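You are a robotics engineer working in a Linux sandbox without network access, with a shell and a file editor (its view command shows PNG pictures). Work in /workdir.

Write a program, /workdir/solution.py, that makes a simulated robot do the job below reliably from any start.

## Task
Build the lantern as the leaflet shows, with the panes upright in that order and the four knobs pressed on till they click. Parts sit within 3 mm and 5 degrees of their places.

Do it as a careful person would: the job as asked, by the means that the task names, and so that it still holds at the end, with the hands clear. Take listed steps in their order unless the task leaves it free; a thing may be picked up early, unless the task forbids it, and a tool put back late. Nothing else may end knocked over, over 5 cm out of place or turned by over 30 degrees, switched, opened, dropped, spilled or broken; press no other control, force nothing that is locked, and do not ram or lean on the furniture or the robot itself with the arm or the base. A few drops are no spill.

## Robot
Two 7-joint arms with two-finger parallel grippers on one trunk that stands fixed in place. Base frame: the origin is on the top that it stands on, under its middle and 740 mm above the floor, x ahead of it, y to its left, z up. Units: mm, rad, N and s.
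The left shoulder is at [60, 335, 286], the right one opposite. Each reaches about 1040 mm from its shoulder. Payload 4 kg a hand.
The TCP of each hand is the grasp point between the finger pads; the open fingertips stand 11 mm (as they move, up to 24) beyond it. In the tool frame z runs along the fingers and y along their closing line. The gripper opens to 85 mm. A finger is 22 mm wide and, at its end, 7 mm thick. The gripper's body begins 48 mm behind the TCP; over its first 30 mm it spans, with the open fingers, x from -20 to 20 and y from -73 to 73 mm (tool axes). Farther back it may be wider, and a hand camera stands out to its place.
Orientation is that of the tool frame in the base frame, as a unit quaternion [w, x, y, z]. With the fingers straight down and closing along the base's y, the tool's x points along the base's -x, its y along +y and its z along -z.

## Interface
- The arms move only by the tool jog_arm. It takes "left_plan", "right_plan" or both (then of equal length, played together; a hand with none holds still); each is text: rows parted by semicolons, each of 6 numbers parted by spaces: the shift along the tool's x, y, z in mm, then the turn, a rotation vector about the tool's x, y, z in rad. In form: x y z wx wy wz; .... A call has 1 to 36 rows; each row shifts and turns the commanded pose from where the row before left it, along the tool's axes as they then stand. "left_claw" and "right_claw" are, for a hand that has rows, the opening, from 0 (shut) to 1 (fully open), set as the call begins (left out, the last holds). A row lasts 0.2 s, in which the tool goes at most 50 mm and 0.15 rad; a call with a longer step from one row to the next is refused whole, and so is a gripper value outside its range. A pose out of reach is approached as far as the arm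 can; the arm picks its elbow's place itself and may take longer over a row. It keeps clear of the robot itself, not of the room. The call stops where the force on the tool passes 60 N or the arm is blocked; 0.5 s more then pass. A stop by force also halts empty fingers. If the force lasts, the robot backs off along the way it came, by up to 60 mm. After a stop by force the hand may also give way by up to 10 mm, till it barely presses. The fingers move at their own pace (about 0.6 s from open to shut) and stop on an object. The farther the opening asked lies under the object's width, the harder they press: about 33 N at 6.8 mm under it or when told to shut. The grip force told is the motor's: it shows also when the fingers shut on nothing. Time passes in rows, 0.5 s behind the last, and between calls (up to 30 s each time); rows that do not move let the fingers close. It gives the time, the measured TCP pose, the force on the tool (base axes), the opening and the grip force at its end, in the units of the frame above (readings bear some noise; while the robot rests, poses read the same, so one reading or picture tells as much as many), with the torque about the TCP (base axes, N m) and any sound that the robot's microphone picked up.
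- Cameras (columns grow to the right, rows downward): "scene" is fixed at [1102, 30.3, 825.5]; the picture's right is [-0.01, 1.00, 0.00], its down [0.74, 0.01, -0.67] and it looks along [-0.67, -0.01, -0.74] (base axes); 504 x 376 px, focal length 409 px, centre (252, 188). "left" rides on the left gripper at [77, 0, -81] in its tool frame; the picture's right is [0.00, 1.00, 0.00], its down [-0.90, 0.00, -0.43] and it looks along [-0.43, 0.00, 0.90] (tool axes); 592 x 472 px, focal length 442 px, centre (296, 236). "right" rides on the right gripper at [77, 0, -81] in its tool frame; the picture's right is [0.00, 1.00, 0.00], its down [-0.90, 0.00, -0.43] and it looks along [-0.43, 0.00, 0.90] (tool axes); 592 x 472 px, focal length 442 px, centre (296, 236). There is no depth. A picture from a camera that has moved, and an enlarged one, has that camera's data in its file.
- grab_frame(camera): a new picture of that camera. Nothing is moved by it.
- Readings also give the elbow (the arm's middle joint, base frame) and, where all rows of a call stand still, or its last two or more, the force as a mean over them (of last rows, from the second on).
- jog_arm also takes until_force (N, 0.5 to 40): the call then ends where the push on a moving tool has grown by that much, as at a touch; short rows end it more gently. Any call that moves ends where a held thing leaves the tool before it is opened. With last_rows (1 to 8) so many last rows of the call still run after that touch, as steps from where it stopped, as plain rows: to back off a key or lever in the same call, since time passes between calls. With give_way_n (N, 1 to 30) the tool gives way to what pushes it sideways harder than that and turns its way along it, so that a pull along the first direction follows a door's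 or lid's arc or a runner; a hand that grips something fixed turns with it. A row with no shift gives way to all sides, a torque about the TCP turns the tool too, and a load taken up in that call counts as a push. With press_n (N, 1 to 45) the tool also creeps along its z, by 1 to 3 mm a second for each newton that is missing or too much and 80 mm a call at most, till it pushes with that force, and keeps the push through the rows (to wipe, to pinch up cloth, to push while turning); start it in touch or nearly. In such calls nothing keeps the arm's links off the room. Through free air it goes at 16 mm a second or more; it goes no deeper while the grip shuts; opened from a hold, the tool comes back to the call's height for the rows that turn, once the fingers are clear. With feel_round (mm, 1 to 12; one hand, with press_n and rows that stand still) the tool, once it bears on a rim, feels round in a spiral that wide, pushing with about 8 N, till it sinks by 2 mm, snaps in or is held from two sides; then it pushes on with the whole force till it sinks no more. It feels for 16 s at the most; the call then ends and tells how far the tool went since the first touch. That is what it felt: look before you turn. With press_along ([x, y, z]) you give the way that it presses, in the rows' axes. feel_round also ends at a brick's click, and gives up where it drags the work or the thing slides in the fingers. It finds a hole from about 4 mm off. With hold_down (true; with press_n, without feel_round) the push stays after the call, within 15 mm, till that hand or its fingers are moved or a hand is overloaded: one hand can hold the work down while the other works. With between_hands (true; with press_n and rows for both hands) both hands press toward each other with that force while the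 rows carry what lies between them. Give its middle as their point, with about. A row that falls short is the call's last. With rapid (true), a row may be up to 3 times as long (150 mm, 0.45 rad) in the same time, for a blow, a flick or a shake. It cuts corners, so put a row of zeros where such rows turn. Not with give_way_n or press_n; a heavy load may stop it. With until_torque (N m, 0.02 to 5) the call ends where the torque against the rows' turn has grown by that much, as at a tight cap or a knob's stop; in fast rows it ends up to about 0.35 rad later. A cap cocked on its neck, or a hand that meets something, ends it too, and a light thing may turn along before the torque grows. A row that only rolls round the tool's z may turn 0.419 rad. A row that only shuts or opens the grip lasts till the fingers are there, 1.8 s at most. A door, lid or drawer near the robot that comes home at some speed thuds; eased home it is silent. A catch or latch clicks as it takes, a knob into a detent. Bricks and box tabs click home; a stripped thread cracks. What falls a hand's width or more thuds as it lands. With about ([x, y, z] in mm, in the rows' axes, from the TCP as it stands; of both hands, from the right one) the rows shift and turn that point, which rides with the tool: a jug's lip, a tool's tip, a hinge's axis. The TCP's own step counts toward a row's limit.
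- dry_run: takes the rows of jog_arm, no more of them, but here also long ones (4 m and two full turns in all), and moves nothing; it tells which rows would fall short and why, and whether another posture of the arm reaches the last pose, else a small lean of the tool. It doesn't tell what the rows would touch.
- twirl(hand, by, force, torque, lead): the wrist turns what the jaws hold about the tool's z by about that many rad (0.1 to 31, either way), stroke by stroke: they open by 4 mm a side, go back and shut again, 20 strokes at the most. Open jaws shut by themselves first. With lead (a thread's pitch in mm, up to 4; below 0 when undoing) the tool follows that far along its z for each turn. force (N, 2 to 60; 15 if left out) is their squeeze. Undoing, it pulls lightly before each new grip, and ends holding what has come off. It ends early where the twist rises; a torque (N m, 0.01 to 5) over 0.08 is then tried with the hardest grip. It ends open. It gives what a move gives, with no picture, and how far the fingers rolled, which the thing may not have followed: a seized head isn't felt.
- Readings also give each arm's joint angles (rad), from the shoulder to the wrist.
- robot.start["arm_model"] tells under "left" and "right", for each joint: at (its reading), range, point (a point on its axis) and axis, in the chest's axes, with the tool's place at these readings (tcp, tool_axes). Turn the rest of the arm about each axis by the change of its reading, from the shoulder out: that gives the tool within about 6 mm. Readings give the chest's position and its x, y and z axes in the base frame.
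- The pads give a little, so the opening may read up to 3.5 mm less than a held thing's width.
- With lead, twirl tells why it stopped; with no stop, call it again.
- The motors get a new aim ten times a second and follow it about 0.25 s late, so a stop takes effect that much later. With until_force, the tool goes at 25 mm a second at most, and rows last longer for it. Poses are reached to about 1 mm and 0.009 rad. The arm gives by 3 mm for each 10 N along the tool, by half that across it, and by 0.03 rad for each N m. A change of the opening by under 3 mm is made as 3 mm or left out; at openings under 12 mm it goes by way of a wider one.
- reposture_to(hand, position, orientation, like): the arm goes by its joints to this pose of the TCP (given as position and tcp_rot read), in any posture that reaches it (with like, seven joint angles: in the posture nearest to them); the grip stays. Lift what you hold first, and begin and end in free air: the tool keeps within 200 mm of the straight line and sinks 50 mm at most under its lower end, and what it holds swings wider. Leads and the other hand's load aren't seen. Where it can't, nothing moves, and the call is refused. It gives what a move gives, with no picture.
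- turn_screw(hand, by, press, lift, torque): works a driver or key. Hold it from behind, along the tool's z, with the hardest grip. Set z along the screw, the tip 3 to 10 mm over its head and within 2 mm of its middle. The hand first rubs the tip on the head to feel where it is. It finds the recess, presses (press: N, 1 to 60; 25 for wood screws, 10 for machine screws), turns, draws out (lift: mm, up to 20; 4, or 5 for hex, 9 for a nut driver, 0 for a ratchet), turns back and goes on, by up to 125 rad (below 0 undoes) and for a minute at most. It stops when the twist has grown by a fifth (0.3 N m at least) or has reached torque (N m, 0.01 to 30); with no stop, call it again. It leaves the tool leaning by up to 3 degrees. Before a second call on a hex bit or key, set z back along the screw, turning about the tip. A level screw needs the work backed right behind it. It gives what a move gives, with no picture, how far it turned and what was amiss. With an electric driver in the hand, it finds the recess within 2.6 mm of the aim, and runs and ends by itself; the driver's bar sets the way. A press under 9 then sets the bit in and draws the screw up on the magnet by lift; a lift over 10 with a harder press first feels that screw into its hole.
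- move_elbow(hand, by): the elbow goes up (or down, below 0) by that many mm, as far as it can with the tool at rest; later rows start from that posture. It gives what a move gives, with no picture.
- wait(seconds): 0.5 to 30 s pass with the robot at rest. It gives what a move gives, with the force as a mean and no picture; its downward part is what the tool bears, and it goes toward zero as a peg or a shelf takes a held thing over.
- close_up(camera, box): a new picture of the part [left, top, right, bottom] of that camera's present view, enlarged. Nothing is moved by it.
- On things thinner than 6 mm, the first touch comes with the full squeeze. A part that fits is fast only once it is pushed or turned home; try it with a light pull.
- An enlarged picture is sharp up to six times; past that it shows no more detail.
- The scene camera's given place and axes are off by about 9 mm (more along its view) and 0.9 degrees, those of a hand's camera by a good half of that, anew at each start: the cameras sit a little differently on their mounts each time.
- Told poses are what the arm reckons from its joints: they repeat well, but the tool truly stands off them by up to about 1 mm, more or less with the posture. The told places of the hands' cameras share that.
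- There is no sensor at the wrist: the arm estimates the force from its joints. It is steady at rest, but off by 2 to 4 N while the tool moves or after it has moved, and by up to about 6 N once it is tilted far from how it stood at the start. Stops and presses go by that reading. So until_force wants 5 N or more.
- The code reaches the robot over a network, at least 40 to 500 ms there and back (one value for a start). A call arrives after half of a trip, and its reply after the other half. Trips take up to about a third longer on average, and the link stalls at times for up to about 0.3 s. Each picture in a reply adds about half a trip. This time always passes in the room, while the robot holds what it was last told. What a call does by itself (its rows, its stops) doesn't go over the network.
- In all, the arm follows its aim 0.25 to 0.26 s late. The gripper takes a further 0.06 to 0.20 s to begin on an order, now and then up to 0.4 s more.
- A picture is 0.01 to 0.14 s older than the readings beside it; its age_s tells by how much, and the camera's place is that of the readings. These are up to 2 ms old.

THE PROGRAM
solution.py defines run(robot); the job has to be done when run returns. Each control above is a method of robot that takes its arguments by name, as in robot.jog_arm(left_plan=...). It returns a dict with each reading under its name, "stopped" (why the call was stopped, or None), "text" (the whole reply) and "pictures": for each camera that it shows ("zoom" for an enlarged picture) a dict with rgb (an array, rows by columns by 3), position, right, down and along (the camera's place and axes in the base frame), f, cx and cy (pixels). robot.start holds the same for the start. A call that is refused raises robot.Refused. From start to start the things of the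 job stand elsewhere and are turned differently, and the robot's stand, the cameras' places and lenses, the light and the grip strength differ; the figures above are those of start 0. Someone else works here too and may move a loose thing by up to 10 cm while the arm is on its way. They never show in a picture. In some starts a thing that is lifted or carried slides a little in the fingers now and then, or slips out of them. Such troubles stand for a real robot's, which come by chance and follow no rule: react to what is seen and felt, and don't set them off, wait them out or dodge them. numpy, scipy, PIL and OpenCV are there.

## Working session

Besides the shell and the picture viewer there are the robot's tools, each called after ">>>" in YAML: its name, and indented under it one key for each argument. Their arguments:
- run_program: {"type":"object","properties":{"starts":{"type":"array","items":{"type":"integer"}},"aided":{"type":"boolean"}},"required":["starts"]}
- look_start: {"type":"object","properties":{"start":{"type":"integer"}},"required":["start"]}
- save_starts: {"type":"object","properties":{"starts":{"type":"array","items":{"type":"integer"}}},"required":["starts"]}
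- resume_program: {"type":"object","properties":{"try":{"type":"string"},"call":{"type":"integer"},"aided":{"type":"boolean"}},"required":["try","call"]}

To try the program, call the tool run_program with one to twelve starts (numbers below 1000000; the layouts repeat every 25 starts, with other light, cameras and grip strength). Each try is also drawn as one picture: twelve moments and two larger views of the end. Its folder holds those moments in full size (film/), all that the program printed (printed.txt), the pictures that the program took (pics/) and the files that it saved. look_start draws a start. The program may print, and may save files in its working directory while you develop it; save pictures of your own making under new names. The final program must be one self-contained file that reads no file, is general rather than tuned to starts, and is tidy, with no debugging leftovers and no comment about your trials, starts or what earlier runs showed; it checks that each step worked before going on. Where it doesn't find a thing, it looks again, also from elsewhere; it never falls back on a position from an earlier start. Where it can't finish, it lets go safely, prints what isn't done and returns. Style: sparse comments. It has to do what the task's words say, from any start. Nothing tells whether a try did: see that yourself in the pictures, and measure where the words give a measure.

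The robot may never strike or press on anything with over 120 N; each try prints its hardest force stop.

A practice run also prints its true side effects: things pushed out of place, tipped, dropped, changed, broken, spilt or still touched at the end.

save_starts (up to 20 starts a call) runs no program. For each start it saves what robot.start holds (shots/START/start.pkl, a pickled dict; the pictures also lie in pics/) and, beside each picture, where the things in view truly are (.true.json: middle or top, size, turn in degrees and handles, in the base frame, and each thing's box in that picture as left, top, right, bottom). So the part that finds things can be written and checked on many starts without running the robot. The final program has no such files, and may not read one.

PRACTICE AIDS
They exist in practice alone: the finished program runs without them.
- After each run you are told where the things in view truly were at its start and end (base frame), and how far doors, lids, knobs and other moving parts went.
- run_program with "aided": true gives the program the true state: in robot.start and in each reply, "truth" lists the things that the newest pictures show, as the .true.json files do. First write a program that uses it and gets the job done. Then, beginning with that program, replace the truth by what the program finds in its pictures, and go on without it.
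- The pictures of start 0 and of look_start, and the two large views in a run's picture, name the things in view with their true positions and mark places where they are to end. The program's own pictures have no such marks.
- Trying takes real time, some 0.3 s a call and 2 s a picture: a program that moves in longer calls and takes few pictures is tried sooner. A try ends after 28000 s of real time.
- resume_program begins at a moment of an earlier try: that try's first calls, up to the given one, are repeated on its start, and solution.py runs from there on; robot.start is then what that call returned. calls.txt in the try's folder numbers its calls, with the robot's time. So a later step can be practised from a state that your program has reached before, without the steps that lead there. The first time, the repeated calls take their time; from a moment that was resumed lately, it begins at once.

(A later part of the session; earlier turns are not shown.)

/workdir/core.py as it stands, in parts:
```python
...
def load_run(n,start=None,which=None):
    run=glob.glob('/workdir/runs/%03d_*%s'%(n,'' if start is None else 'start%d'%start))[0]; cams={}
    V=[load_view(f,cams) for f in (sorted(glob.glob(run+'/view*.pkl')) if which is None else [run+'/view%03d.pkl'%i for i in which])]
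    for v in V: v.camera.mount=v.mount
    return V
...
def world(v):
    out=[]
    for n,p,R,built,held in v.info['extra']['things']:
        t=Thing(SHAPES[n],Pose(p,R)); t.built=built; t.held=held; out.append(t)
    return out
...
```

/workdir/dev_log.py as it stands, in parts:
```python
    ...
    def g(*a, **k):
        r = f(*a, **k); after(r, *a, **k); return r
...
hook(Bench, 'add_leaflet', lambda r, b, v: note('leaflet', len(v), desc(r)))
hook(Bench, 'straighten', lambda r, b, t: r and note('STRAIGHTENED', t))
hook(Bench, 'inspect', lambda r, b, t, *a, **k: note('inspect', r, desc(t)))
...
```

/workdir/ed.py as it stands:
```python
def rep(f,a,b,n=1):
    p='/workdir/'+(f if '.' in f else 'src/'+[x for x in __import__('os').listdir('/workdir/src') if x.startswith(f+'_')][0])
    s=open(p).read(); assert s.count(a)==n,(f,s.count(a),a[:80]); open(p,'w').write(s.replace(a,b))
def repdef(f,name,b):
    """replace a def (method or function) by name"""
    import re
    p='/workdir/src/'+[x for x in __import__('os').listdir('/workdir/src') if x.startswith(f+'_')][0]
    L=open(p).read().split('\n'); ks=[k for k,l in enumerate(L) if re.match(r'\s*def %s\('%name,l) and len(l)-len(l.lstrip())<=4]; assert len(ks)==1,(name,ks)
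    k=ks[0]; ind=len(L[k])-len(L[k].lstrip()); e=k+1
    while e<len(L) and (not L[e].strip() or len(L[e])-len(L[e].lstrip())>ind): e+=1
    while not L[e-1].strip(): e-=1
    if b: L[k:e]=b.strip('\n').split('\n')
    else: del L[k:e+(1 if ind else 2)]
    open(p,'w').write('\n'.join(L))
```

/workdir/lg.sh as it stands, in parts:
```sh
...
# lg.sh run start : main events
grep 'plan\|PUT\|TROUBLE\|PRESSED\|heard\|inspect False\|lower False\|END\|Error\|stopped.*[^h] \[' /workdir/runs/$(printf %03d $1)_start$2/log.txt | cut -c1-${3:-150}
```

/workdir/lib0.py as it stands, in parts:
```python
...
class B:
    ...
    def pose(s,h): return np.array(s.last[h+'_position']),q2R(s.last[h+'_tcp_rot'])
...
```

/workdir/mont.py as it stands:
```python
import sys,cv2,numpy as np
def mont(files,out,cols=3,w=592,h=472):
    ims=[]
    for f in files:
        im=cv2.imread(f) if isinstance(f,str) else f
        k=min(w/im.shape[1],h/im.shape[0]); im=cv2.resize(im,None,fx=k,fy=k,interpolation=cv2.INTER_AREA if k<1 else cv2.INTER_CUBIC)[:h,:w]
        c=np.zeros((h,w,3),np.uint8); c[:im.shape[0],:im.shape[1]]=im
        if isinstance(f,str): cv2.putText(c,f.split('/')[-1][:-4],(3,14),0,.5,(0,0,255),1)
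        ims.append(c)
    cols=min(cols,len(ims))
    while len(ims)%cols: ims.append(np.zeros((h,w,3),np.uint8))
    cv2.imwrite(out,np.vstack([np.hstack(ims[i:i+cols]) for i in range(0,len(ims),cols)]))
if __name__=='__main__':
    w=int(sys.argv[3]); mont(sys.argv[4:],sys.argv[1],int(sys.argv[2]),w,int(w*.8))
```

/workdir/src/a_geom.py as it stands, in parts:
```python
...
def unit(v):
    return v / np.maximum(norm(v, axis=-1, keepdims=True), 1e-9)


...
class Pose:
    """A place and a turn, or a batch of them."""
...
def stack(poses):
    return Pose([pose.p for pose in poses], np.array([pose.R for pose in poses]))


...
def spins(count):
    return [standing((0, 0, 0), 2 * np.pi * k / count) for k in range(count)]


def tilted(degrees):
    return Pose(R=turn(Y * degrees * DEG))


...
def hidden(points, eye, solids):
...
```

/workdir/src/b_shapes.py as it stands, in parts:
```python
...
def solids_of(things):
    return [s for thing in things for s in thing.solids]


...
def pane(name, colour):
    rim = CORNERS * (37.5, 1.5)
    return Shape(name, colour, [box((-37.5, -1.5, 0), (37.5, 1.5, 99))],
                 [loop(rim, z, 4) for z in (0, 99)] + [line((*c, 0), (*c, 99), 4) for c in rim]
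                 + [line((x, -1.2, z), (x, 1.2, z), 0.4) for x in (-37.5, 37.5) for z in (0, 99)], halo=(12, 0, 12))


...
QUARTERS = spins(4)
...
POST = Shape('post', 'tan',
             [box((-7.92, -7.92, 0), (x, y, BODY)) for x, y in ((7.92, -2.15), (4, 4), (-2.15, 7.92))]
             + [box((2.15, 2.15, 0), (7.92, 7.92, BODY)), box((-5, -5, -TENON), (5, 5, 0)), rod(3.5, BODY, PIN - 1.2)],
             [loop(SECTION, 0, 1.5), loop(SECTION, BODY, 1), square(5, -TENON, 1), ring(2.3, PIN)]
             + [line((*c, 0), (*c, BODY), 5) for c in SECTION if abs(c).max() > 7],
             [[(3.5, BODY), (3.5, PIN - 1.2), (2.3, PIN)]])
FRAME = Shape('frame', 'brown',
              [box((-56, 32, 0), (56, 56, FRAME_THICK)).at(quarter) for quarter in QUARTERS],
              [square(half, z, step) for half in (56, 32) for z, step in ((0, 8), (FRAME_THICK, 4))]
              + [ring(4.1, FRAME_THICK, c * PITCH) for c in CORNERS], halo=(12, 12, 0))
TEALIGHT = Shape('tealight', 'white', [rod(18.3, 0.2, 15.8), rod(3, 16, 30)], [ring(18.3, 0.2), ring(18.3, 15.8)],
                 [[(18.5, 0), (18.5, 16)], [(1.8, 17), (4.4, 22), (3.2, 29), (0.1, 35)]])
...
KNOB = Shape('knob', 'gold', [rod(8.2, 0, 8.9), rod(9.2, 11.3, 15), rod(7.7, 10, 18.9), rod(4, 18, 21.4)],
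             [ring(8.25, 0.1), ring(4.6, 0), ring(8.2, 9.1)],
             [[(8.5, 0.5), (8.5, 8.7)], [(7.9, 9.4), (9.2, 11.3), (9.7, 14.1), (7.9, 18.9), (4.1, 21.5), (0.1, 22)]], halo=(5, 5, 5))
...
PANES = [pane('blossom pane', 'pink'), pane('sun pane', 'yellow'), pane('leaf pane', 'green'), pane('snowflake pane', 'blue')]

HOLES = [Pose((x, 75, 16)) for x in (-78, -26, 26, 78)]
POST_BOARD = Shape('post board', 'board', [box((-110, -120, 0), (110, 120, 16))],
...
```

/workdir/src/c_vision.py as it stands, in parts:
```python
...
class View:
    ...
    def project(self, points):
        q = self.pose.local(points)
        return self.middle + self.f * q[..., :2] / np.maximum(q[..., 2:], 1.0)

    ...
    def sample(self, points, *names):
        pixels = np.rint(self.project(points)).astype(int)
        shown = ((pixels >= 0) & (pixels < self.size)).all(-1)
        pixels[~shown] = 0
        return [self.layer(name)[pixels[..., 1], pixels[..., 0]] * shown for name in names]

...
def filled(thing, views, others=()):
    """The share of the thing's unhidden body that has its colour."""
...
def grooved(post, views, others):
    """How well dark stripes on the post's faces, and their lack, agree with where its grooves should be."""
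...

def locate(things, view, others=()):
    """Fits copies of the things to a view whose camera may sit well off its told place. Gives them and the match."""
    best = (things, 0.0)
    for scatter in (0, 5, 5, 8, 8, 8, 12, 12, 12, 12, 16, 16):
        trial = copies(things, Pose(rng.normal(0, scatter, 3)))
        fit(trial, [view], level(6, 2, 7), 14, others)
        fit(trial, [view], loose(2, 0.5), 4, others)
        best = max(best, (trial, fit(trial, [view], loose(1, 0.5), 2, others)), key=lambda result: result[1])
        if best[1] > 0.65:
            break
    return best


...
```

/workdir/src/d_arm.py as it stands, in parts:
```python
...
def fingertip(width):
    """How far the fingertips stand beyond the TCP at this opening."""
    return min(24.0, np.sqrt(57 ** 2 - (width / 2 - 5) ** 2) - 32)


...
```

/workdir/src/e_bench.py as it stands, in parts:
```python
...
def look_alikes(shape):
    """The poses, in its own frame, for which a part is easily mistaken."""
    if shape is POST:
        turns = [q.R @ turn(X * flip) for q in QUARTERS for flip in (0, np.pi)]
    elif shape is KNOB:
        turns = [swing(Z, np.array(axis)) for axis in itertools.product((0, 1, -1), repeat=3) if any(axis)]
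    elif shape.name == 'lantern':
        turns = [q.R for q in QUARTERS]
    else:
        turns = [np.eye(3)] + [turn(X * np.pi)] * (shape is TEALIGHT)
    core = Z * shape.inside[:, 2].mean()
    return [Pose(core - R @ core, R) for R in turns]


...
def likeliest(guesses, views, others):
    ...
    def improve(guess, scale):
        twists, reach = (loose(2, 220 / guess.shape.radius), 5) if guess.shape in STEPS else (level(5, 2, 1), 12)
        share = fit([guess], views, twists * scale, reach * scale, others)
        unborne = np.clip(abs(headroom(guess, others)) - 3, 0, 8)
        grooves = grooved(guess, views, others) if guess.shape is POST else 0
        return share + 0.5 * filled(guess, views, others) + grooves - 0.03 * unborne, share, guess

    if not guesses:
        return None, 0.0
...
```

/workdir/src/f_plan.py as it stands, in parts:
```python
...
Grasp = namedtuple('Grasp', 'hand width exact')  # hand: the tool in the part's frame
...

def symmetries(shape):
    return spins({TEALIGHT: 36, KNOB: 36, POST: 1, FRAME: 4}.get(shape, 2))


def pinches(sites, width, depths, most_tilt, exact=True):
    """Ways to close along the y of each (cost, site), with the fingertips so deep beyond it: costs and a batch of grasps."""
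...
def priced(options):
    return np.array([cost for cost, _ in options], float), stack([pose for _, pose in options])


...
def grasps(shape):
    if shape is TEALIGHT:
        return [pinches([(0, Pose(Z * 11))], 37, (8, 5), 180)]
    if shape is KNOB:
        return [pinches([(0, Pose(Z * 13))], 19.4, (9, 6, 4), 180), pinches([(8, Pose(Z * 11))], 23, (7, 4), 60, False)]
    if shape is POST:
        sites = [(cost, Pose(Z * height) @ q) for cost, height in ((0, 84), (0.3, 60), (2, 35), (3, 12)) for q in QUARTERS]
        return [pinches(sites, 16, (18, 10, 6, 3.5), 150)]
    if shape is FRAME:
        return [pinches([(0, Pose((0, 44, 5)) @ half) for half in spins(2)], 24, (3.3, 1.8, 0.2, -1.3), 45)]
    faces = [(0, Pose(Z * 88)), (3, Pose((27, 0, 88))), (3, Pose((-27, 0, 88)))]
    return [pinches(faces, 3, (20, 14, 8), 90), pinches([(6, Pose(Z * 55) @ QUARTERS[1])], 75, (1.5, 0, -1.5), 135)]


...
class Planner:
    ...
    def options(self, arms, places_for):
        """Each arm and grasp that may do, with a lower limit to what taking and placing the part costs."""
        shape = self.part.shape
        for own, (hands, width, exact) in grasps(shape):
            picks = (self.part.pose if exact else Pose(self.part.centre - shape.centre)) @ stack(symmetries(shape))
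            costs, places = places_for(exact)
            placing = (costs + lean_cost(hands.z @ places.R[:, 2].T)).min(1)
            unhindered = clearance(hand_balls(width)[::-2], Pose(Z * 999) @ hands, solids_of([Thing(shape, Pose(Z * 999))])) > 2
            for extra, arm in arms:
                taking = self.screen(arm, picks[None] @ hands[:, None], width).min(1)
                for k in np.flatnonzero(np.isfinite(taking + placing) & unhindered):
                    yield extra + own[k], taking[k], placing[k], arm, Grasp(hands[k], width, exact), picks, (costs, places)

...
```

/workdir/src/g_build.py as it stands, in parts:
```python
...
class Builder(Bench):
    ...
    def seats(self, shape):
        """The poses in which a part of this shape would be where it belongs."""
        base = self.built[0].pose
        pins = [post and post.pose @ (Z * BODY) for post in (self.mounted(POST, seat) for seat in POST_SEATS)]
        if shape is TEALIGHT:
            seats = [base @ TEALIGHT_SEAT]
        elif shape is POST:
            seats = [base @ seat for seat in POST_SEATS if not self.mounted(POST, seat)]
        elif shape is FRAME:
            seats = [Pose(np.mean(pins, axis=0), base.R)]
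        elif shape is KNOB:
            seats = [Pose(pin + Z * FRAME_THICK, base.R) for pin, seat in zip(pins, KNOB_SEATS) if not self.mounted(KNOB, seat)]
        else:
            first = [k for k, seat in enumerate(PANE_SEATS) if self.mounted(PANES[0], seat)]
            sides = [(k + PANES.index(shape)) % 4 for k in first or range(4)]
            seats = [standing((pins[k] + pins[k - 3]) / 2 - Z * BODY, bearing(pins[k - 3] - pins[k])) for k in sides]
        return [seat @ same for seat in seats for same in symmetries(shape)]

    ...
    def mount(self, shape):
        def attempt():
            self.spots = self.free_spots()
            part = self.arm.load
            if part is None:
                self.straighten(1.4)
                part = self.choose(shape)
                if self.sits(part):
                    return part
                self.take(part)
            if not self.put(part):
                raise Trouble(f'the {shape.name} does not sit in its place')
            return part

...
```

View /workdir/v/a.png

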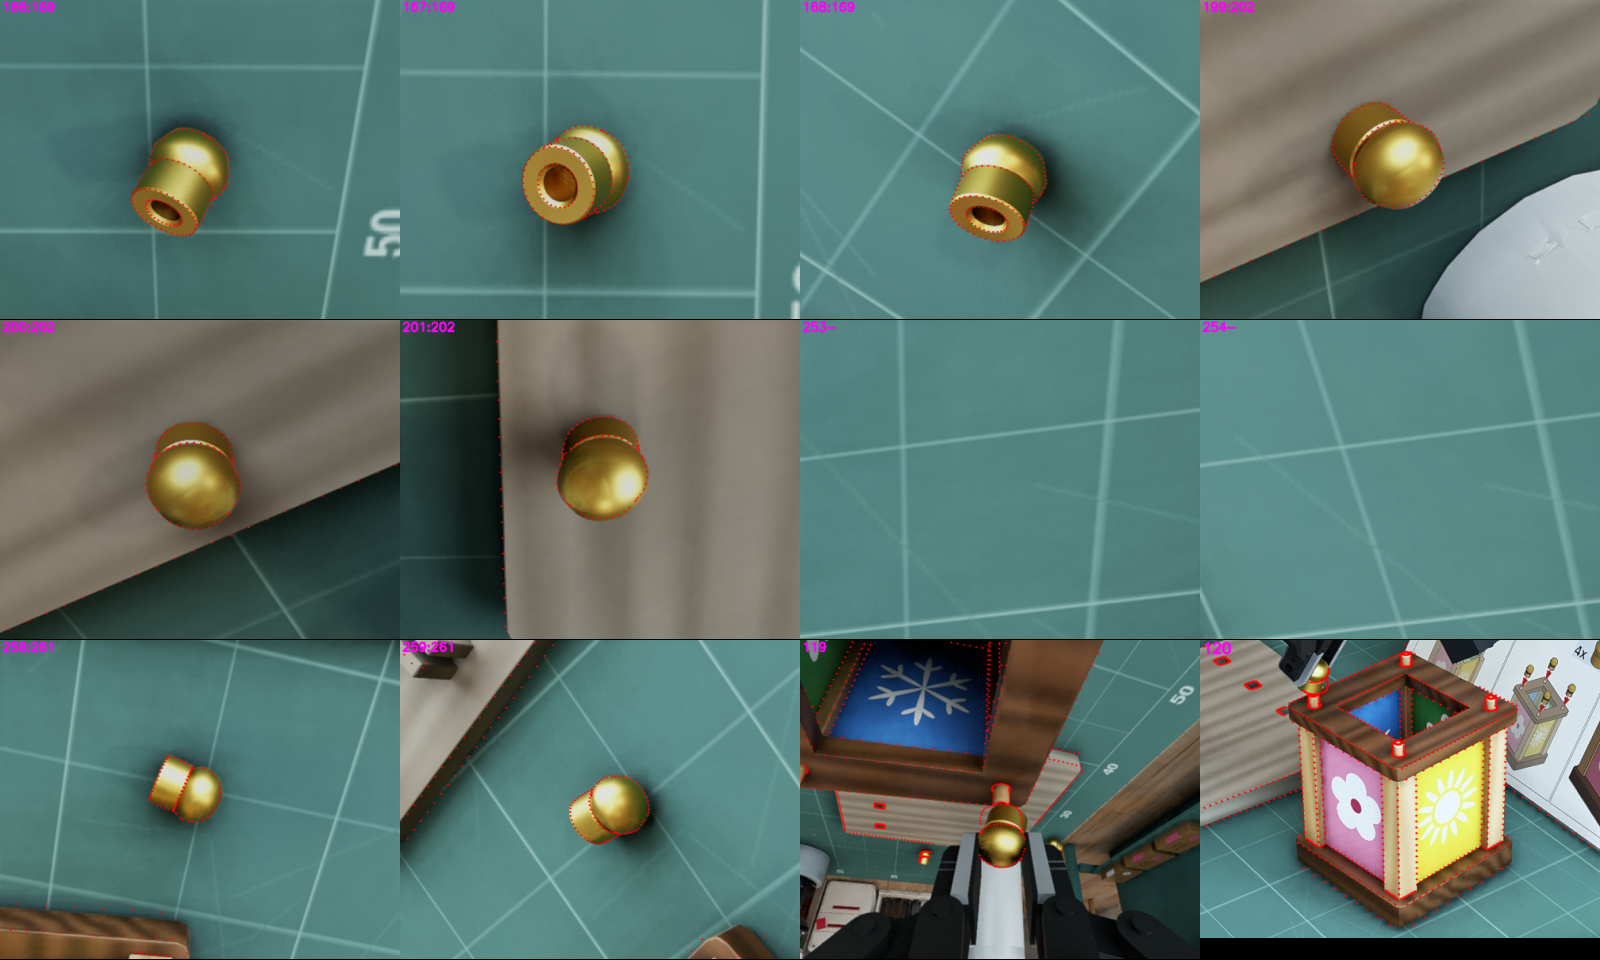

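```bash
cd /workdir && cat > st.py <<'E'
# st.py run [starts]: compact per-part summary: name/tilt(+misses)(!troubles)
import sys,glob,re
for d in sorted(glob.glob('/workdir/runs/%03d_*'%int(sys.argv[1]))):
    if len(sys.argv)>2 and d.split('start')[1] not in sys.argv[2:]: continue
    out=[]
    for l in open(d+'/log.txt'):
        m=re.search(r'\[c(\d+) t(\d+).*plan (.*?) (right|left) tilt (\d+) (\w+)',l)
        if m: out.append('| %s%s%s%s'%(m[3].split()[0][:4],'L'*(m[4]=='left'),'' if m[5]=='0' else m[5],'~'*(m[6]=='False')))
        elif 'lower False' in l: out.append('x')
        elif 'TROUBLE' in l: out.append('[c%s %s]'%(l[2:].split()[0],l.split('TROUBLE')[1].strip().replace('the ','').replace('does not sit in its place','stop')[:46]))
        elif 'inspect False' in l: out.append('?')
        elif 'heard' in l: out.append(l.split('heard: ')[1].split("'")[0])
        elif 'STRAIGHT' in l: out.append('STR')
        elif 'Traceback' in l: out.append('CRASH')
        elif 'END' in l: out.append(l.split(']')[0])
    print(d.split('start')[1]+':',' '.join(out).replace('x x','xx').replace('x x','xx'))
E
python3 st.py 20 1 8 22; python3 st.py 17 18; python3 st.py 16 5 7; grep -h "lower True" runs/020_*/log.txt | awk '{print $6,$7,$8,$9}' | tr -d '[]' | awk '{printf "%s,%s,%s  ",$1,$2,$3}'
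```

```text
1: | teal8 | post x | post | post | post8 xx | blos | sun | leaf | snow | fram22 | knob8~ [c371 knob stop] | knob~ [c396 knob stop] | knob45 snap | knob15 snap | knob30 snap | knob30 snap [c554 t900 v178
22: | teal52 [c60 tealight slipped out of fingers] | teal | post | post | post | post7 | blos | sun | leaf7 | snow | fram22 | knob38~ [c386 right arm found no free way] [c395 knob stop] | knob45 snap | knob15 snap | knob15 snap | knob23 snap [c554 t933 v178
8: | teal | post | post | post8 xxxxxxxxxx STR | post23 | blos | sun7 | leaf7 | snow | framL | knob snap STR | knobL23~ [c480 knob stop] | knob45 snap | knob snap | knob8 snap [c604 t1177 v201
18: | teal | post xx | post | post | post8 | blos | sun | leaf | snow | fram15 | knob [c357 knob is no longer where it was seen] ? | knob15 snap | knob23 snap | knob38 snap ? ? | knob snap [c546 t1039 v181
5: xxxxxxxx [c319 leaf pane does not go in] xxxxxxxxxx [c374 leaf pane does not go in] xxx [c490 knob is no longer where it was seen] ? snap [c539 right arm did not arrive (None)] snap [c581 right arm did not arrive (None)] snap [c622 right arm did not arrive (None)] ? ? snap [c686 right arm did not arrive (None)] [c688 t1287 v252
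7: ? ? ? ? ? ? ? ? xx snap [c475 right arm did not arrive (None)] [c509 a knob was not felt on its pin] snap [c522 right arm did not arrive (None)] snap [c562 right arm did not arrive (None)] snap [c603 right arm did not arrive (None)] [c605 t1038 v208
-0.45,-0.01,-1.1  0.02,0.04,0.3  0.24,0.05,0.4  0.32,-0.4,0.99  0.31,0.08,0.41  -0.28,-0.28,-0.05  -0.52,0.67,0.15  0.11,0.06,0.64  -0.19,0.38,0.42  -0.41,0.25,0.07  -0.49,0.08,-2.97  0.43,-0.52,-3.5  -0.45,-0.24,3.61  -0.64,-0.09,2.06  0.39,0.19,1.6  -1.16,-0.61,1.68  -0.55,0.09,-0.48  0.2,-0.47,1.08  -0.16,-0.28,0.96  -0.15,0.46,1.38  -0.24,0.14,0.97  -0.91,-0.74,0.3  0.04,0.17,-0.76  -0.34,-0.63,-0.29  0.11,0.3,0.  -0.36,-0.46,0.02  -0.14,-0.7,-2.59  0.27,-0.33,1.62  -0.81,0.2,0.57  -0.77,0.21,1.28  -0.69,-0.25,2.78  -0.62,-0.2,-0.5  -0.18,0.55,-0.16  0.47,0.06,0.04  -0.79,0.05,0.29  0.28,0.3,1.06  0.04,-0.78,0.16  -0.72,0.66,-0.02  -0.22,-0.58,0.66  0.07,0.31,0.24  -0.8,0.56,1.57  -1.19,-1.27,1.82  -0.14,-0.26,2.13  -0.33,0.03,-2.16  -0.32,-0.23,-3.5  -0.39,0.21,-1.3  -0.28,-0.24,-0.59  -0.02,0.14,-1.44  -0.19,0.34,-1.39  -0.39,-0.31,-0.53  -1.34,-0.12,3.33  -0.45,-0.1,-1.75  -0.24,-0.38,-0.84  -0.2,0.34,-0.44  0.13,-0.13,-1.11  0.09,-0.05,-1.91  -0.88,0.11,2.22  -0.3,-0.26,-1.07  0.48,0.2,0.75  -0.08,0.19,0.74  -0.71,-0.21,1.17  0.02,-0.76,0.32  -0.99,0.06,1.19  0.6,-0.49,-1.14  -0.26,-0.13,1.05  0.06,-0.05,-0.12  -0.37,0.46,-0.07  -0.3,0.24,1.66  0.32,0.19,-3.21  0.32,-0.53,1.51  -0.74,-0.3,1.85  -0.71,-0.32,1.96  
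```

```bash
cd /workdir && grep -v "likeliest\|sightings\|watch" runs/020_start8/log.txt | awk '/plan post right tilt 8/{f=1} f{print} /PUT True/{if(f)exit}' | cut -c1-140 | sed 's/ t[0-9]* / /; s/(right hand): touch \[\]//' | head -70; grep -v "likeliest\|sightings" runs/020_start22/log.txt | awk '/inspect True tealight/{f=1} f{print} /PUT True/{if(f)exit}' | cut -c1-200 | head -12
```

```text
[c143 v44] plan post right tilt 8 True [ 1.83 -0.   97.88] 30 [260.31   0.94 112.77   0.02   0.13  -0.17] cpu 49
[c151 v45] took post c[ 183.4 -150.2   96.8] yaw44.6 lean0.1/-98 width 16.0 37.4
[c153 v45]   elbow off 237 [ 0.18  0.5  -0.9   1.51  0.27  1.28 -1.91] [-1.81 -0.49 -2.16  1.52 -0.54  1.41 -1.12]
[c156 v47]   gauge 2 0.78 [-0.96  0.23 -1.35] [-0.32  0.94 -0.96]
[c156 v47]   off [ -0.31  -0.77 160.3 ] [-0.19 -0.92  0.67] drift [0. 0. 0.] 1
[c160 v49]   gauge 2 0.83 [ 0.71  0.48 -4.39] [-0.08  0.61 -0.68]
[c160 v49]   off [ 2.45  2.13 20.33] [0.41 0.06 0.27] drift [0. 0. 0.] 1
[c163 v51]   gauge 2 0.83 [ 0.29  0.39 -3.79] [-0.11  0.8  -0.68]
[c163 v51]   off [ 0.38 -0.27 17.46] [ 0.35 -0.08  0.32] drift [ 0.33 -0.36  0.72] 2
[c164 v51]     jog_arm stopped in row 12 
[c165 v51]   lower False [ 0.34  0.05 18.09] [0.32 0.   0.31]
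[c167 v53]   gauge 2 0.82 [ 0.27  0.41 -3.52] [-0.05  0.71 -0.72]
[c167 v53]   off [ 0.46  0.49 17.89] [ 0.45 -0.04  0.35] drift [ 0.   -0.1   0.09] 2
[c168 v53]     jog_arm stopped in row 11 
[c169 v53]   lower False [ 0.57  0.   18.69] [0.39 0.1  0.33]
[c171 v55]   gauge 2 0.82 [ 0.04  0.39 -3.32] [-0.07  0.84 -0.81]
[c171 v55]   off [ 0.49  0.27 18.35] [ 0.45 -0.17  0.44] drift [ 0.1  -0.1   0.69] 2
[c172 v55]     jog_arm stopped in row 11 
[c173 v55]   lower False [-0.45 -0.21 17.86] [ 0.38 -0.04  0.31]
[c175 v57]   gauge 2 0.85 [ 0.24  0.42 -3.35] [-0.05  0.79 -0.81]
[c175 v57]   off [-0.51  0.12 17.68] [ 0.5  -0.03  0.45] drift [-0.6   0.2  -0.15] 2
[c176 v57]     jog_arm stopped in row 11 
[c177 v57]   lower False [-0.85 -0.34 18.24] [0.4  0.01 0.39]
[c179 v59]   gauge 2 0.85 [ 0.03  0.42 -3.3 ] [-0.03  0.99 -0.88]
[c179 v59]   off [-0.73 -0.14 17.87] [ 0.52 -0.23  0.66] drift [-1.3   0.8   0.24] 2
[c180 v59]     jog_arm stopped in row 11 
[c181 v59]   lower False [-0.64 -0.22 18.61] [ 0.43 -0.19  0.6 ]
[c183 v61]   gauge 2 0.84 [-0.04  0.43 -3.21] [-0.02  1.02 -0.96]
[c183 v61]   off [-0.3   0.29 18.28] [ 0.54 -0.27  0.71] drift [-0.6   0.1   0.61] 2
[c184 v61]     jog_arm stopped in row 12 
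[c185 v61]   lower False [ 0.38  0.15 18.64] [ 0.55 -0.18  0.65]
[c187 v63]   gauge 2 0.83 [-0.02  0.41 -3.31] [-0.04  1.05 -0.93]
[c187 v63]   off [ 0.57  0.32 18.33] [ 0.51 -0.3   0.68] drift [0.2  0.1  0.64] 2
[c188 v63]     jog_arm stopped in row 12 
[c189 v63]   lower False [ 0.85 -0.11 17.83] [ 0.53 -0.21  0.63]
[c191 v65]   gauge 2 0.82 [ 0.08  0.43 -3.09] [-0.01  0.96 -0.93]
[c191 v65]   off [ 0.7   0.08 17.56] [ 0.54 -0.21  0.64] drift [ 0.   -0.7  -0.17] 2
[c192 v65]     jog_arm stopped in row 11 
[c193 v65]   lower False [-0.   -0.   17.36] [ 0.55 -0.11  0.59]
[c195 v67]   gauge 2 0.82 [-0.21  0.41 -2.85] [-0.05  1.05 -1.04]
[c195 v67]   off [-0.36  0.92 18.26] [ 0.52 -0.33  0.78] drift [ 0.3  -0.3  -0.64] 2
[c196 v67]     jog_arm stopped in row 12 
[c197 v67]   lower False [ 0.12 -0.7  18.19] [ 0.43 -0.26  0.73]
[c199 v69]   gauge 2 0.83 [-0.05  0.42 -3.15] [-0.07  1.05 -1.01]
[c199 v69]   off [ 0.72  0.67 18.79] [ 0.5  -0.33  0.75] drift [ 0.5  -0.3   0.19] 2
[c200 v69]     jog_arm stopped in row 12 
[c201 v69]   lower False [ 1.13  0.45 18.42] [ 0.41 -0.25  0.7 ]
[c203 v71]   gauge 2 0.83 [ 0.38  0.44 -4.08] [-0.05  0.98 -0.84]
[c203 v71]   off [ 0.66  2.08 19.01] [ 0.48 -0.25  0.67] drift [1.2  0.   0.42] 2
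[c206 v73]   gauge 2 0.83 [ 0.25  0.39 -3.64] [-0.12  0.98 -0.81]
[c206 v73]   off [-0.06 -0.3  16.58] [ 0.41 -0.23  0.67] drift [ 0.38  0.04 -0.17] 3
[c207 v73]     jog_arm stopped in row 21 
[c207 v73]   lower True [-0.71 -0.21  1.17] [0.2  0.14 0.71]
[c211 v75] PUT True post c[352.    3.7  74.4] yaw-47.2 lean0.5/138 [0.4  0.11 1.12] [ 0.04 -0.52 -0.55]
[c49 t101 v14] inspect True tealight c[ 393.7 -178.5   18. ] yaw91.1 lean90.6/1
[c49 t101 v14] plan tealight right tilt 52 True [12.2   0.   20.36] 51 [547.93   0.25  30.13   0.21   0.63  -0.21] cpu 29
[c58 t119 v15] took tealight c[ 395.5 -178.2   49.2] yaw-78.5 lean90.8/2 width 36.7 6.0
[c60 t122 v15]     jog_arm stopped in row 14 (right hand): the held thing left the tool; the commanded pose is now the measured one []
[c60 t122 v15] TROUBLE the tealight slipped out of the fingers
[c72 t138 v19] inspect True tealight c[ 496.7 -299.7   16.4] yaw91.1 lean0.0/149
[c72 t138 v19] plan tealight right tilt 0 True [-0.    0.   29.38] 51 [437.95   0.07  30.71   0.     0.    -0.05] cpu 33
[c81 t154 v20] took tealight c[ 497.9 -300.1   47. ] yaw-178.4 lean0.1/-179 width 36.7 4.7
[c86 t157 v22]   watch 2 base c[ 534.7 -174.3   10. ] yaw78.1 lean0.0/0 [0.87, 0.79]
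[c86 t157 v22]   gauge 2 0.68 [ 0.85 -0.21  0.48] [ 0.01  0.43 -0.01]
[c86 t157 v22]   off [-0.04 -0.64 31.03] [-0.27  0.32  0.05] drift [0. 0. 0.] 1
[c89 t160 v24]   watch 2 base c[ 534.9 -174.2   10. ] yaw78.1 lean0.0/0 [0.87, 0.77]
```

```bash
cd /workdir && sed -n '164,166p' runs/020_start8/calls.txt | cut -c1-200; cat > /tmp/z.py <<'E'
import glob,re,numpy as np
np.set_printoptions(suppress=True,precision=1)
vec=lambda l:[np.array(x.split(),float) for x in re.findall(r'\[([-0-9. e]+)\]',l)]
for d in sorted(glob.glob('/workdir/runs/020_*')+glob.glob('/workdir/runs/017_start18')):
    out=[]
    for l in open(d+'/log.txt'):
        if ' plan ' in l: name=l.split(' plan ')[1][:4]; first=None
        if ' gauge ' in l: g=vec(l)[0]; first=g if first is None else first
        if ' watch ' in l: bz=vec(l)[0][2]
        if 'lower True' in l: out.append('%s %.1f/%.1f/%.1f/%.1f'%(name,vec(l)[0][2],first[2],g[2],bz-9.7))
    print(d[-7:],'; '.join(out))
E
python3 /tmp/z.py
```

```text
164 327.9 s jog_arm
165 329.5 s jog_arm
166 329.9 s close_up
start18 teal -0.0/-0.2/-0.3/-0.1; post 0.5/-0.1/-0.4/0.0; post 0.3/-0.2/-0.2/0.3; post -0.0/-0.1/-0.3/0.0; post 0.3/-1.2/-1.0/-0.1; blos -0.0/0.4/0.5/-0.3; sun  -0.6/-0.1/0.2/0.0; leaf -0.1/0.5/0.4/-0.1; snow -0.1/-1.1/-0.8/0.4; fram -0.1/0.3/0.5/-0.1; knob 2.3/-0.6/-0.6/0.1; knob 2.1/0.6/0.4/0.4; knob 2.1/-0.8/-0.7/0.3; knob 2.1/-0.1/-0.1/0.1Traceback (most recent call last):
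  File "/tmp/z.py", line 10, in <module>
    if 'lower True' in l: out.append('%s %.1f/%.1f/%.1f/%.1f'%(name,vec(l)[0][2],first[2],g[2],bz-9.7))
                                                                                 ~~~~~^^^
TypeError: 'NoneType' object is not subscriptable
```

```bash
cd /workdir && sed -i "s/if 'lower True' in l:/if 'lower True' in l and first is not None:/; s/+glob.glob('\/workdir\/runs\/017_start18')//" /tmp/z.py && python3 /tmp/z.py; grep -h calibrate runs/020_*/log.txt | awk 'NR%2==0' | cut -c1-150; python3 - <<'E'
from core import *
import glob
for s in (1,8,22,24):
    f=sorted(glob.glob('runs/020_start%d/state*.pkl'%s))[-1]; S=pickle.load(open(f,'rb')); o=np.array(S['arms'][0][3]); print(s,o.mean(0),o.std(0),o.min(0),o.max(0))
    if s==8: print(o[14:50:2].T)
E
```

```text
_start1 teal -1.1/-0.4/-0.4/0.0; post 0.3/-0.8/-0.7/0.4; post 0.4/-1.2/-0.9/0.3; post 1.0/-1.7/-1.2/-0.3; post 0.4/-0.4/0.1/-0.6; blos -0.1/0.1/0.1/-0.2; sun  0.1/-1.2/-1.2/0.1; leaf 0.6/-0.7/-0.9/0.1; snow 0.4/0.2/0.2/0.1; fram 0.1/1.5/1.1/-0.1; knob 3.6/-1.3/-1.3/-0.1; knob 2.1/-0.2/-0.4/0.0; knob 1.6/1.5/1.2/0.1; knob 1.7/1.0/0.4/0.3
start22 teal -0.5/0.5/0.5/0.3; post 1.1/-1.9/-1.6/0.5; post 1.0/-1.4/-2.1/0.8; post 1.4/-4.2/-1.9/0.2; post 1.0/-1.6/-1.3/0.1; blos 0.3/-0.4/-0.3/-0.6; sun  -0.8/0.7/0.7/-0.5; leaf -0.3/-1.2/-1.2/-0.1; snow 0.0/-1.0/-0.9/0.1; fram 0.0/-0.5/-0.7/-0.5; knob 1.6/-0.9/-0.8/-0.4; knob 0.6/-1.0/-1.0/0.8; knob 1.3/0.0/-0.4/0.2; knob 2.8/-0.3/-0.5/-0.1
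start24 teal -0.5/1.1/1.2/-0.6; post -0.2/-0.5/-0.2/-0.1; post 0.0/-1.3/-1.1/0.3; post 0.3/-0.3/0.3/0.0; post 1.1/-1.9/-2.1/-0.1; blos 0.2/-0.2/-0.3/-0.2; sun  -0.0/-0.3/-0.2/0.2; leaf 0.7/-0.1/0.1/0.0; snow 0.2/0.9/1.0/0.0; fram 1.6/-1.6/-1.9/0.1; knob 1.8/1.1/-0.7/0.1; knob 2.1/1.1/0.8/-0.4; knob 3.3/-3.3/-3.5/-0.9; knob 2.2/2.0/2.1/-1.2
_start8 teal -1.1/-0.4/-0.3/0.4; post 0.8/-1.8/-2.0/1.1; post 0.7/-1.3/-1.1/1.1; post 1.2/-1.4/-3.6/1.0; post 0.3/0.5/1.1/0.2; blos 1.2/-1.0/-1.1/0.0; sun  -1.1/0.2/0.2/-0.2; leaf 1.1/-0.9/-0.8/0.3; snow -0.1/-0.5/-0.5/0.6; fram -0.1/-0.1/-0.0/0.0; knob 1.7/-1.6/-1.4/0.6; knob 1.5/-0.0/-1.3/-0.2; knob 1.9/-0.1/-0.6/0.6; knob 2.0/-1.5/-1.0/0.3
_start9 
[c31 t60 v8]   calibrate [0.1  0.11 0.15 0.24 0.19 0.13] [ 3.04 -2.93 -7.75] [ 0.33  0.22 -0.27] base c[ 458.5 -179.7    9.7] yaw101.9 lean0.0/0
[c31 t60 v8]   calibrate [0.24 0.28 0.19 0.15 0.27 0.26] [3.   3.1  4.46] [-0.41 -0.08  0.38] base c[ 535.  -174.3    9.7] yaw78.1 lean0.0/0
[c31 t60 v8]   calibrate [0.08 0.1  0.22 0.13 0.18 0.3 ] [-0.45  1.92  2.63] [-0.34 -0.16  0.53] base c[ 485.  -166.8    9.7] yaw97.0 lean0.0/0
[c31 t69 v8]   calibrate [0.43 0.36 0.38 0.31 0.16 0.31] [  7.57  -0.56 -10.81] [ 0.18 -0.06 -0.14] base c[412.9   3.5   9.7] yaw133.3 lean0.0/0
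[c381 t754 v129]   calibrate [0.26 0.3  0.35 0.34 0.3  0.32] [-6.2  -3.48 11.98] [-0.22 -0.19 -0.  ] base c[410.1   1.6   9.7] yaw133.4 lean0.0/0
[c31 t60 v8]   calibrate [0.18 0.23 0.15 0.12 0.11 0.13] [-5.54 -1.73  6.46] [-0.37 -0.44  0.38] base c[ 479.  -179.9    9.7] yaw160.2 lean0.0/0
[c63 t124 v18]   calibrate [0.13 0.11 0.3  0.24 0.19 0.3 ] [-3.37 -0.91  1.97] [ 0.06  0.24 -0.18] base c[ 478.3 -180.3    9.7] yaw160.2 lean0.0/0
1 [ 0.01 -0.74 -0.06] [0.17 0.19 0.2 ] [-0.46 -1.29 -1.03] [ 0.51 -0.09  0.36]
8 [ 0.57  0.35 -0.05] [0.18 0.21 0.24] [ 0.13 -0.56 -0.66] [1.02 1.   1.01]
[[ 0.3   0.3   0.65  0.62  0.68  0.65  0.7   0.64  0.51  0.74  0.54  0.13  0.66  0.58  0.51  0.62  0.44  0.53]
 [ 0.57  0.41  0.09  0.27  0.17  0.61  0.72  0.19  0.62  0.32 -0.09  0.1   0.42  0.73  0.4   0.5   0.21  0.58]
 [-0.33 -0.05 -0.11 -0.18  0.19  0.17 -0.05 -0.09  0.2  -0.11  0.19 -0.2   0.23  0.02 -0.34 -0.26 -0.26 -0.09]]
22 [ 0.4  -0.05  0.03] [0.23 0.19 0.24] [-0.45 -0.5  -0.48] [0.95 0.66 0.77]
24 [ 0.38 -0.57  0.02] [0.19 0.19 0.24] [-0.12 -1.07 -1.07] [ 0.87 -0.13  0.55]
```

```bash
cd /workdir
cat > /tmp/e3.py <<'E'
import sys; sys.path.insert(0,'/workdir')
from ed import *
# motif marks
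rep('b','''HOLES = [''','''# Spots (x, z) of a motif that are white, while those half a turn round are coloured. The other motifs have no top.
MARKS = {PANES[0]: [(0, 70), (0, 73), (22, 55), (14, 32)], PANES[2]: [(2, 75), (2, 79), (2, 82), (15, 69)]}

HOLES = [''')
rep('c','''def locate(things''','''def upright_motif(pane, views, others):
    """How well the motif agrees with which end of the pane is taken for its top, from -1 to 1."""
    spots = np.array([(side * x, 0, z) for x, z in MARKS[pane.shape] for side in (-1, 1)])
    pairs = pane.pose @ np.array([spots, 2 * pane.shape.centre - spots])
    total = 0.0
    for view in views:
        member, shown = view.sample(pairs, pane.shape.colour, 'open')
        clear = shown.all(0) & ~hidden(pairs.reshape(-1, 3), view.pose.p, others).reshape(2, -1).any(0)
        total += np.mean((member[1] - member[0]) * clear) / len(views)
    return total


def locate(things''')
rep('e','''        grooves = grooved(guess, views, others) if guess.shape is POST else 0
        return share + 0.5 * filled(guess, views, others) + grooves - 0.03 * unborne, share, guess
''','''        grooves = grooved(guess, views, others) if guess.shape is POST else 0
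        motif = upright_motif(guess, views, others) if guess.shape in MARKS else 0
        return share + 0.5 * filled(guess, views, others) + grooves + 0.3 * motif - 0.03 * unborne, share, guess
''')
rep('e','''        turns = [q.R for q in QUARTERS]
''','''        turns = [q.R for q in QUARTERS]
    elif shape in PANES:
        turns = [tilted(angle).R for angle in (0, 90, 180, 270)]
''')
# grasps
repdef('f','pinches','''def pinches(sites, width, depths, most_tilt, exact=True, asides=(0, -2.5, 2.5, -5, 5, -7, 7)):
    """Ways to close along the y of each (cost, site), with the fingertips so deep beyond it: costs and a batch of grasps."""
    tips = [(0.5 * rank + 0.12 * abs(aside), Pose((aside, 0, depth - fingertip(width))))
            for rank, depth in enumerate(depths) for aside in asides]
    turns = [tilted(180 + tilt) for tilt in np.arange(-most_tilt, most_tilt + 1, 7.5)]
    costs, hands = priced([(cost + more, site @ tilt @ tip) for cost, site in sites for tilt in turns for more, tip in tips])
    return costs, Grasp(hands, width, exact)
''')
rep('f','''    return [pinches(faces, 3, (20, 14, 8), 90), pinches([(6, Pose(Z * 55) @ QUARTERS[1])], 75, (1.5, 0, -1.5), 135)]
''','''    edges = [(cost, Pose(Z * height) @ QUARTERS[1]) for cost, height in ((6, 89), (5, 50), (7, 70), (7, 30), (8, 12))]
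    return [pinches(faces, 3, (20, 14, 8), 90), pinches(edges, 75, (0,), 150, asides=(-11, 11))]
''')
repdef('f','symmetries','''def symmetries(shape):
    flips = (0, 180) if shape is FRAME or (shape in PANES and shape not in MARKS) else (0,)
    return [tilted(flip) @ spin for flip in flips for spin in spins({TEALIGHT: 36, KNOB: 36, POST: 1, FRAME: 4}.get(shape, 2))]
''')
E
python3 /tmp/e3.py; python3 - <<'E'
from core import *
import glob
# motif check on rack views
for n,s in ((20,24),(20,1),(20,8),(20,22)):
    L=[l for l in open('runs/%03d_start%d/log.txt'%(n,s)) if 'inspect True' in l and ('blossom' in l or 'leaf pane' in l)]
    for l in L:
        i=int(l.split(' v')[1].split(']')[0]); V=load_run(n,s,[i-1,i,i+1]); W=world(V[2]); p=[t for t in W if t.shape.name in l][0]
        o=solids_of([t for t in W if t is not p])
        print(s,p.shape.name,[(round(upright_motif(p,[v],o),2),round(float(unit(v.pose.p-p.centre)@p.pose.y),2)) for v in V[:2]])
E
```

```text
24 blossom pane [(np.float32(0.38), -0.42), (np.float32(0.07), 0.36)]
24 leaf pane [(np.float32(0.56), 0.46), (np.float32(0.22), -0.31)]
1 blossom pane [(np.float32(0.38), -0.33), (np.float32(0.46), 0.43)]
1 leaf pane [(np.float32(0.5), 0.43), (np.float32(0.25), -0.28)]
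8 blossom pane [(np.float32(0.2), -0.32), (np.float32(0.18), 0.33)]
8 leaf pane [(np.float32(0.01), -0.27), (np.float32(-0.08), 0.32)]
22 blossom pane [(np.float32(0.36), 0.43), (np.float32(0.22), -0.43)]
22 leaf pane [(np.float32(0.5), 0.42), (np.float32(0.5), -0.31)]
```

```bash
cd /workdir && cat > /tmp/e4.py <<'E'
import sys; sys.path.insert(0,'/workdir')
from ed import *
repdef('f','symmetries','''def symmetries(shape):
    return spins({TEALIGHT: 36, KNOB: 36, POST: 1, FRAME: 4}.get(shape, 2))
''')
rep('b','''
HOLES = [''','''UPENDED = Pose(2 * PANES[0].centre) @ tilted(180)

HOLES = [''')
rep('f','''        shape = self.part.shape
        for own,''','''        shape = self.part.shape
        alike = symmetries(shape) + [UPENDED @ same for same in symmetries(shape) if shape in PANES and shape not in MARKS]
        for own,''')
rep('f',"@ stack(symmetries(shape))","@ stack(alike)")
rep('c','''        member, shown = view.sample(pairs, pane.shape.colour, 'open')
''','''        light, shown = view.sample(pairs, 'light', 'open')
''')
rep('c',"np.mean((member[1] - member[0]) * clear)","np.mean(np.clip((light[0] - light[1]) / 10, -1, 1) * clear)")
E
python3 /tmp/e4.py; python3 - <<'E'
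from core import *
import glob
ims=[]
for n,s in ((20,24),(20,1),(20,8),(20,22)):
    L=[l for l in open('runs/%03d_start%d/log.txt'%(n,s)) if 'inspect True' in l and ('blossom' in l or 'leaf pane' in l)]
    for l in L:
        i=int(l.split(' v')[1].split(']')[0]); V=load_run(n,s,[i-1,i,i+1]); W=world(V[2]); p=[t for t in W if t.shape.name in l][0]
        o=solids_of([t for t in W if t is not p])
        print(s,p.shape.name,[round(float(upright_motif(p,[v],o)),2) for v in V[:2]],end='; ')
        if s in (24,8):
          for v in V[:2]:
            xs,zs=np.meshgrid(np.arange(-40,40,.4),np.arange(102,-3,-.4)); g=v.project(p.pose@np.stack([xs,0*xs,zs],-1)).astype(np.float32)
            im=cv2.remap(v.rgb[:,:,::-1].copy(),g,None,cv2.INTER_LINEAR)
            for x,z in MARKS[p.shape]:
                for sd in (-1,1):
                    cv2.circle(im,(int((sd*x+40)/.4),int((102-z)/.4)),2,(0,0,255),-1); cv2.circle(im,(int((sd*x+40)/.4),int((102-99+z)/.4)),2,(255,0,0),-1)
            ims.append(im)
cv2.imwrite('v/a.png',np.hstack(ims))
E
```

```text
24 blossom pane [0.71, 0.26]; 24 leaf pane [0.9, 0.14]; 1 blossom pane [0.73, 0.91]; 1 leaf pane [0.64, 0.48]; 8 blossom pane [0.1, 0.09]; 8 leaf pane [0.04, 0.24]; 22 blossom pane [0.79, 0.21]; 22 leaf pane [0.68, 0.68]; 
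```

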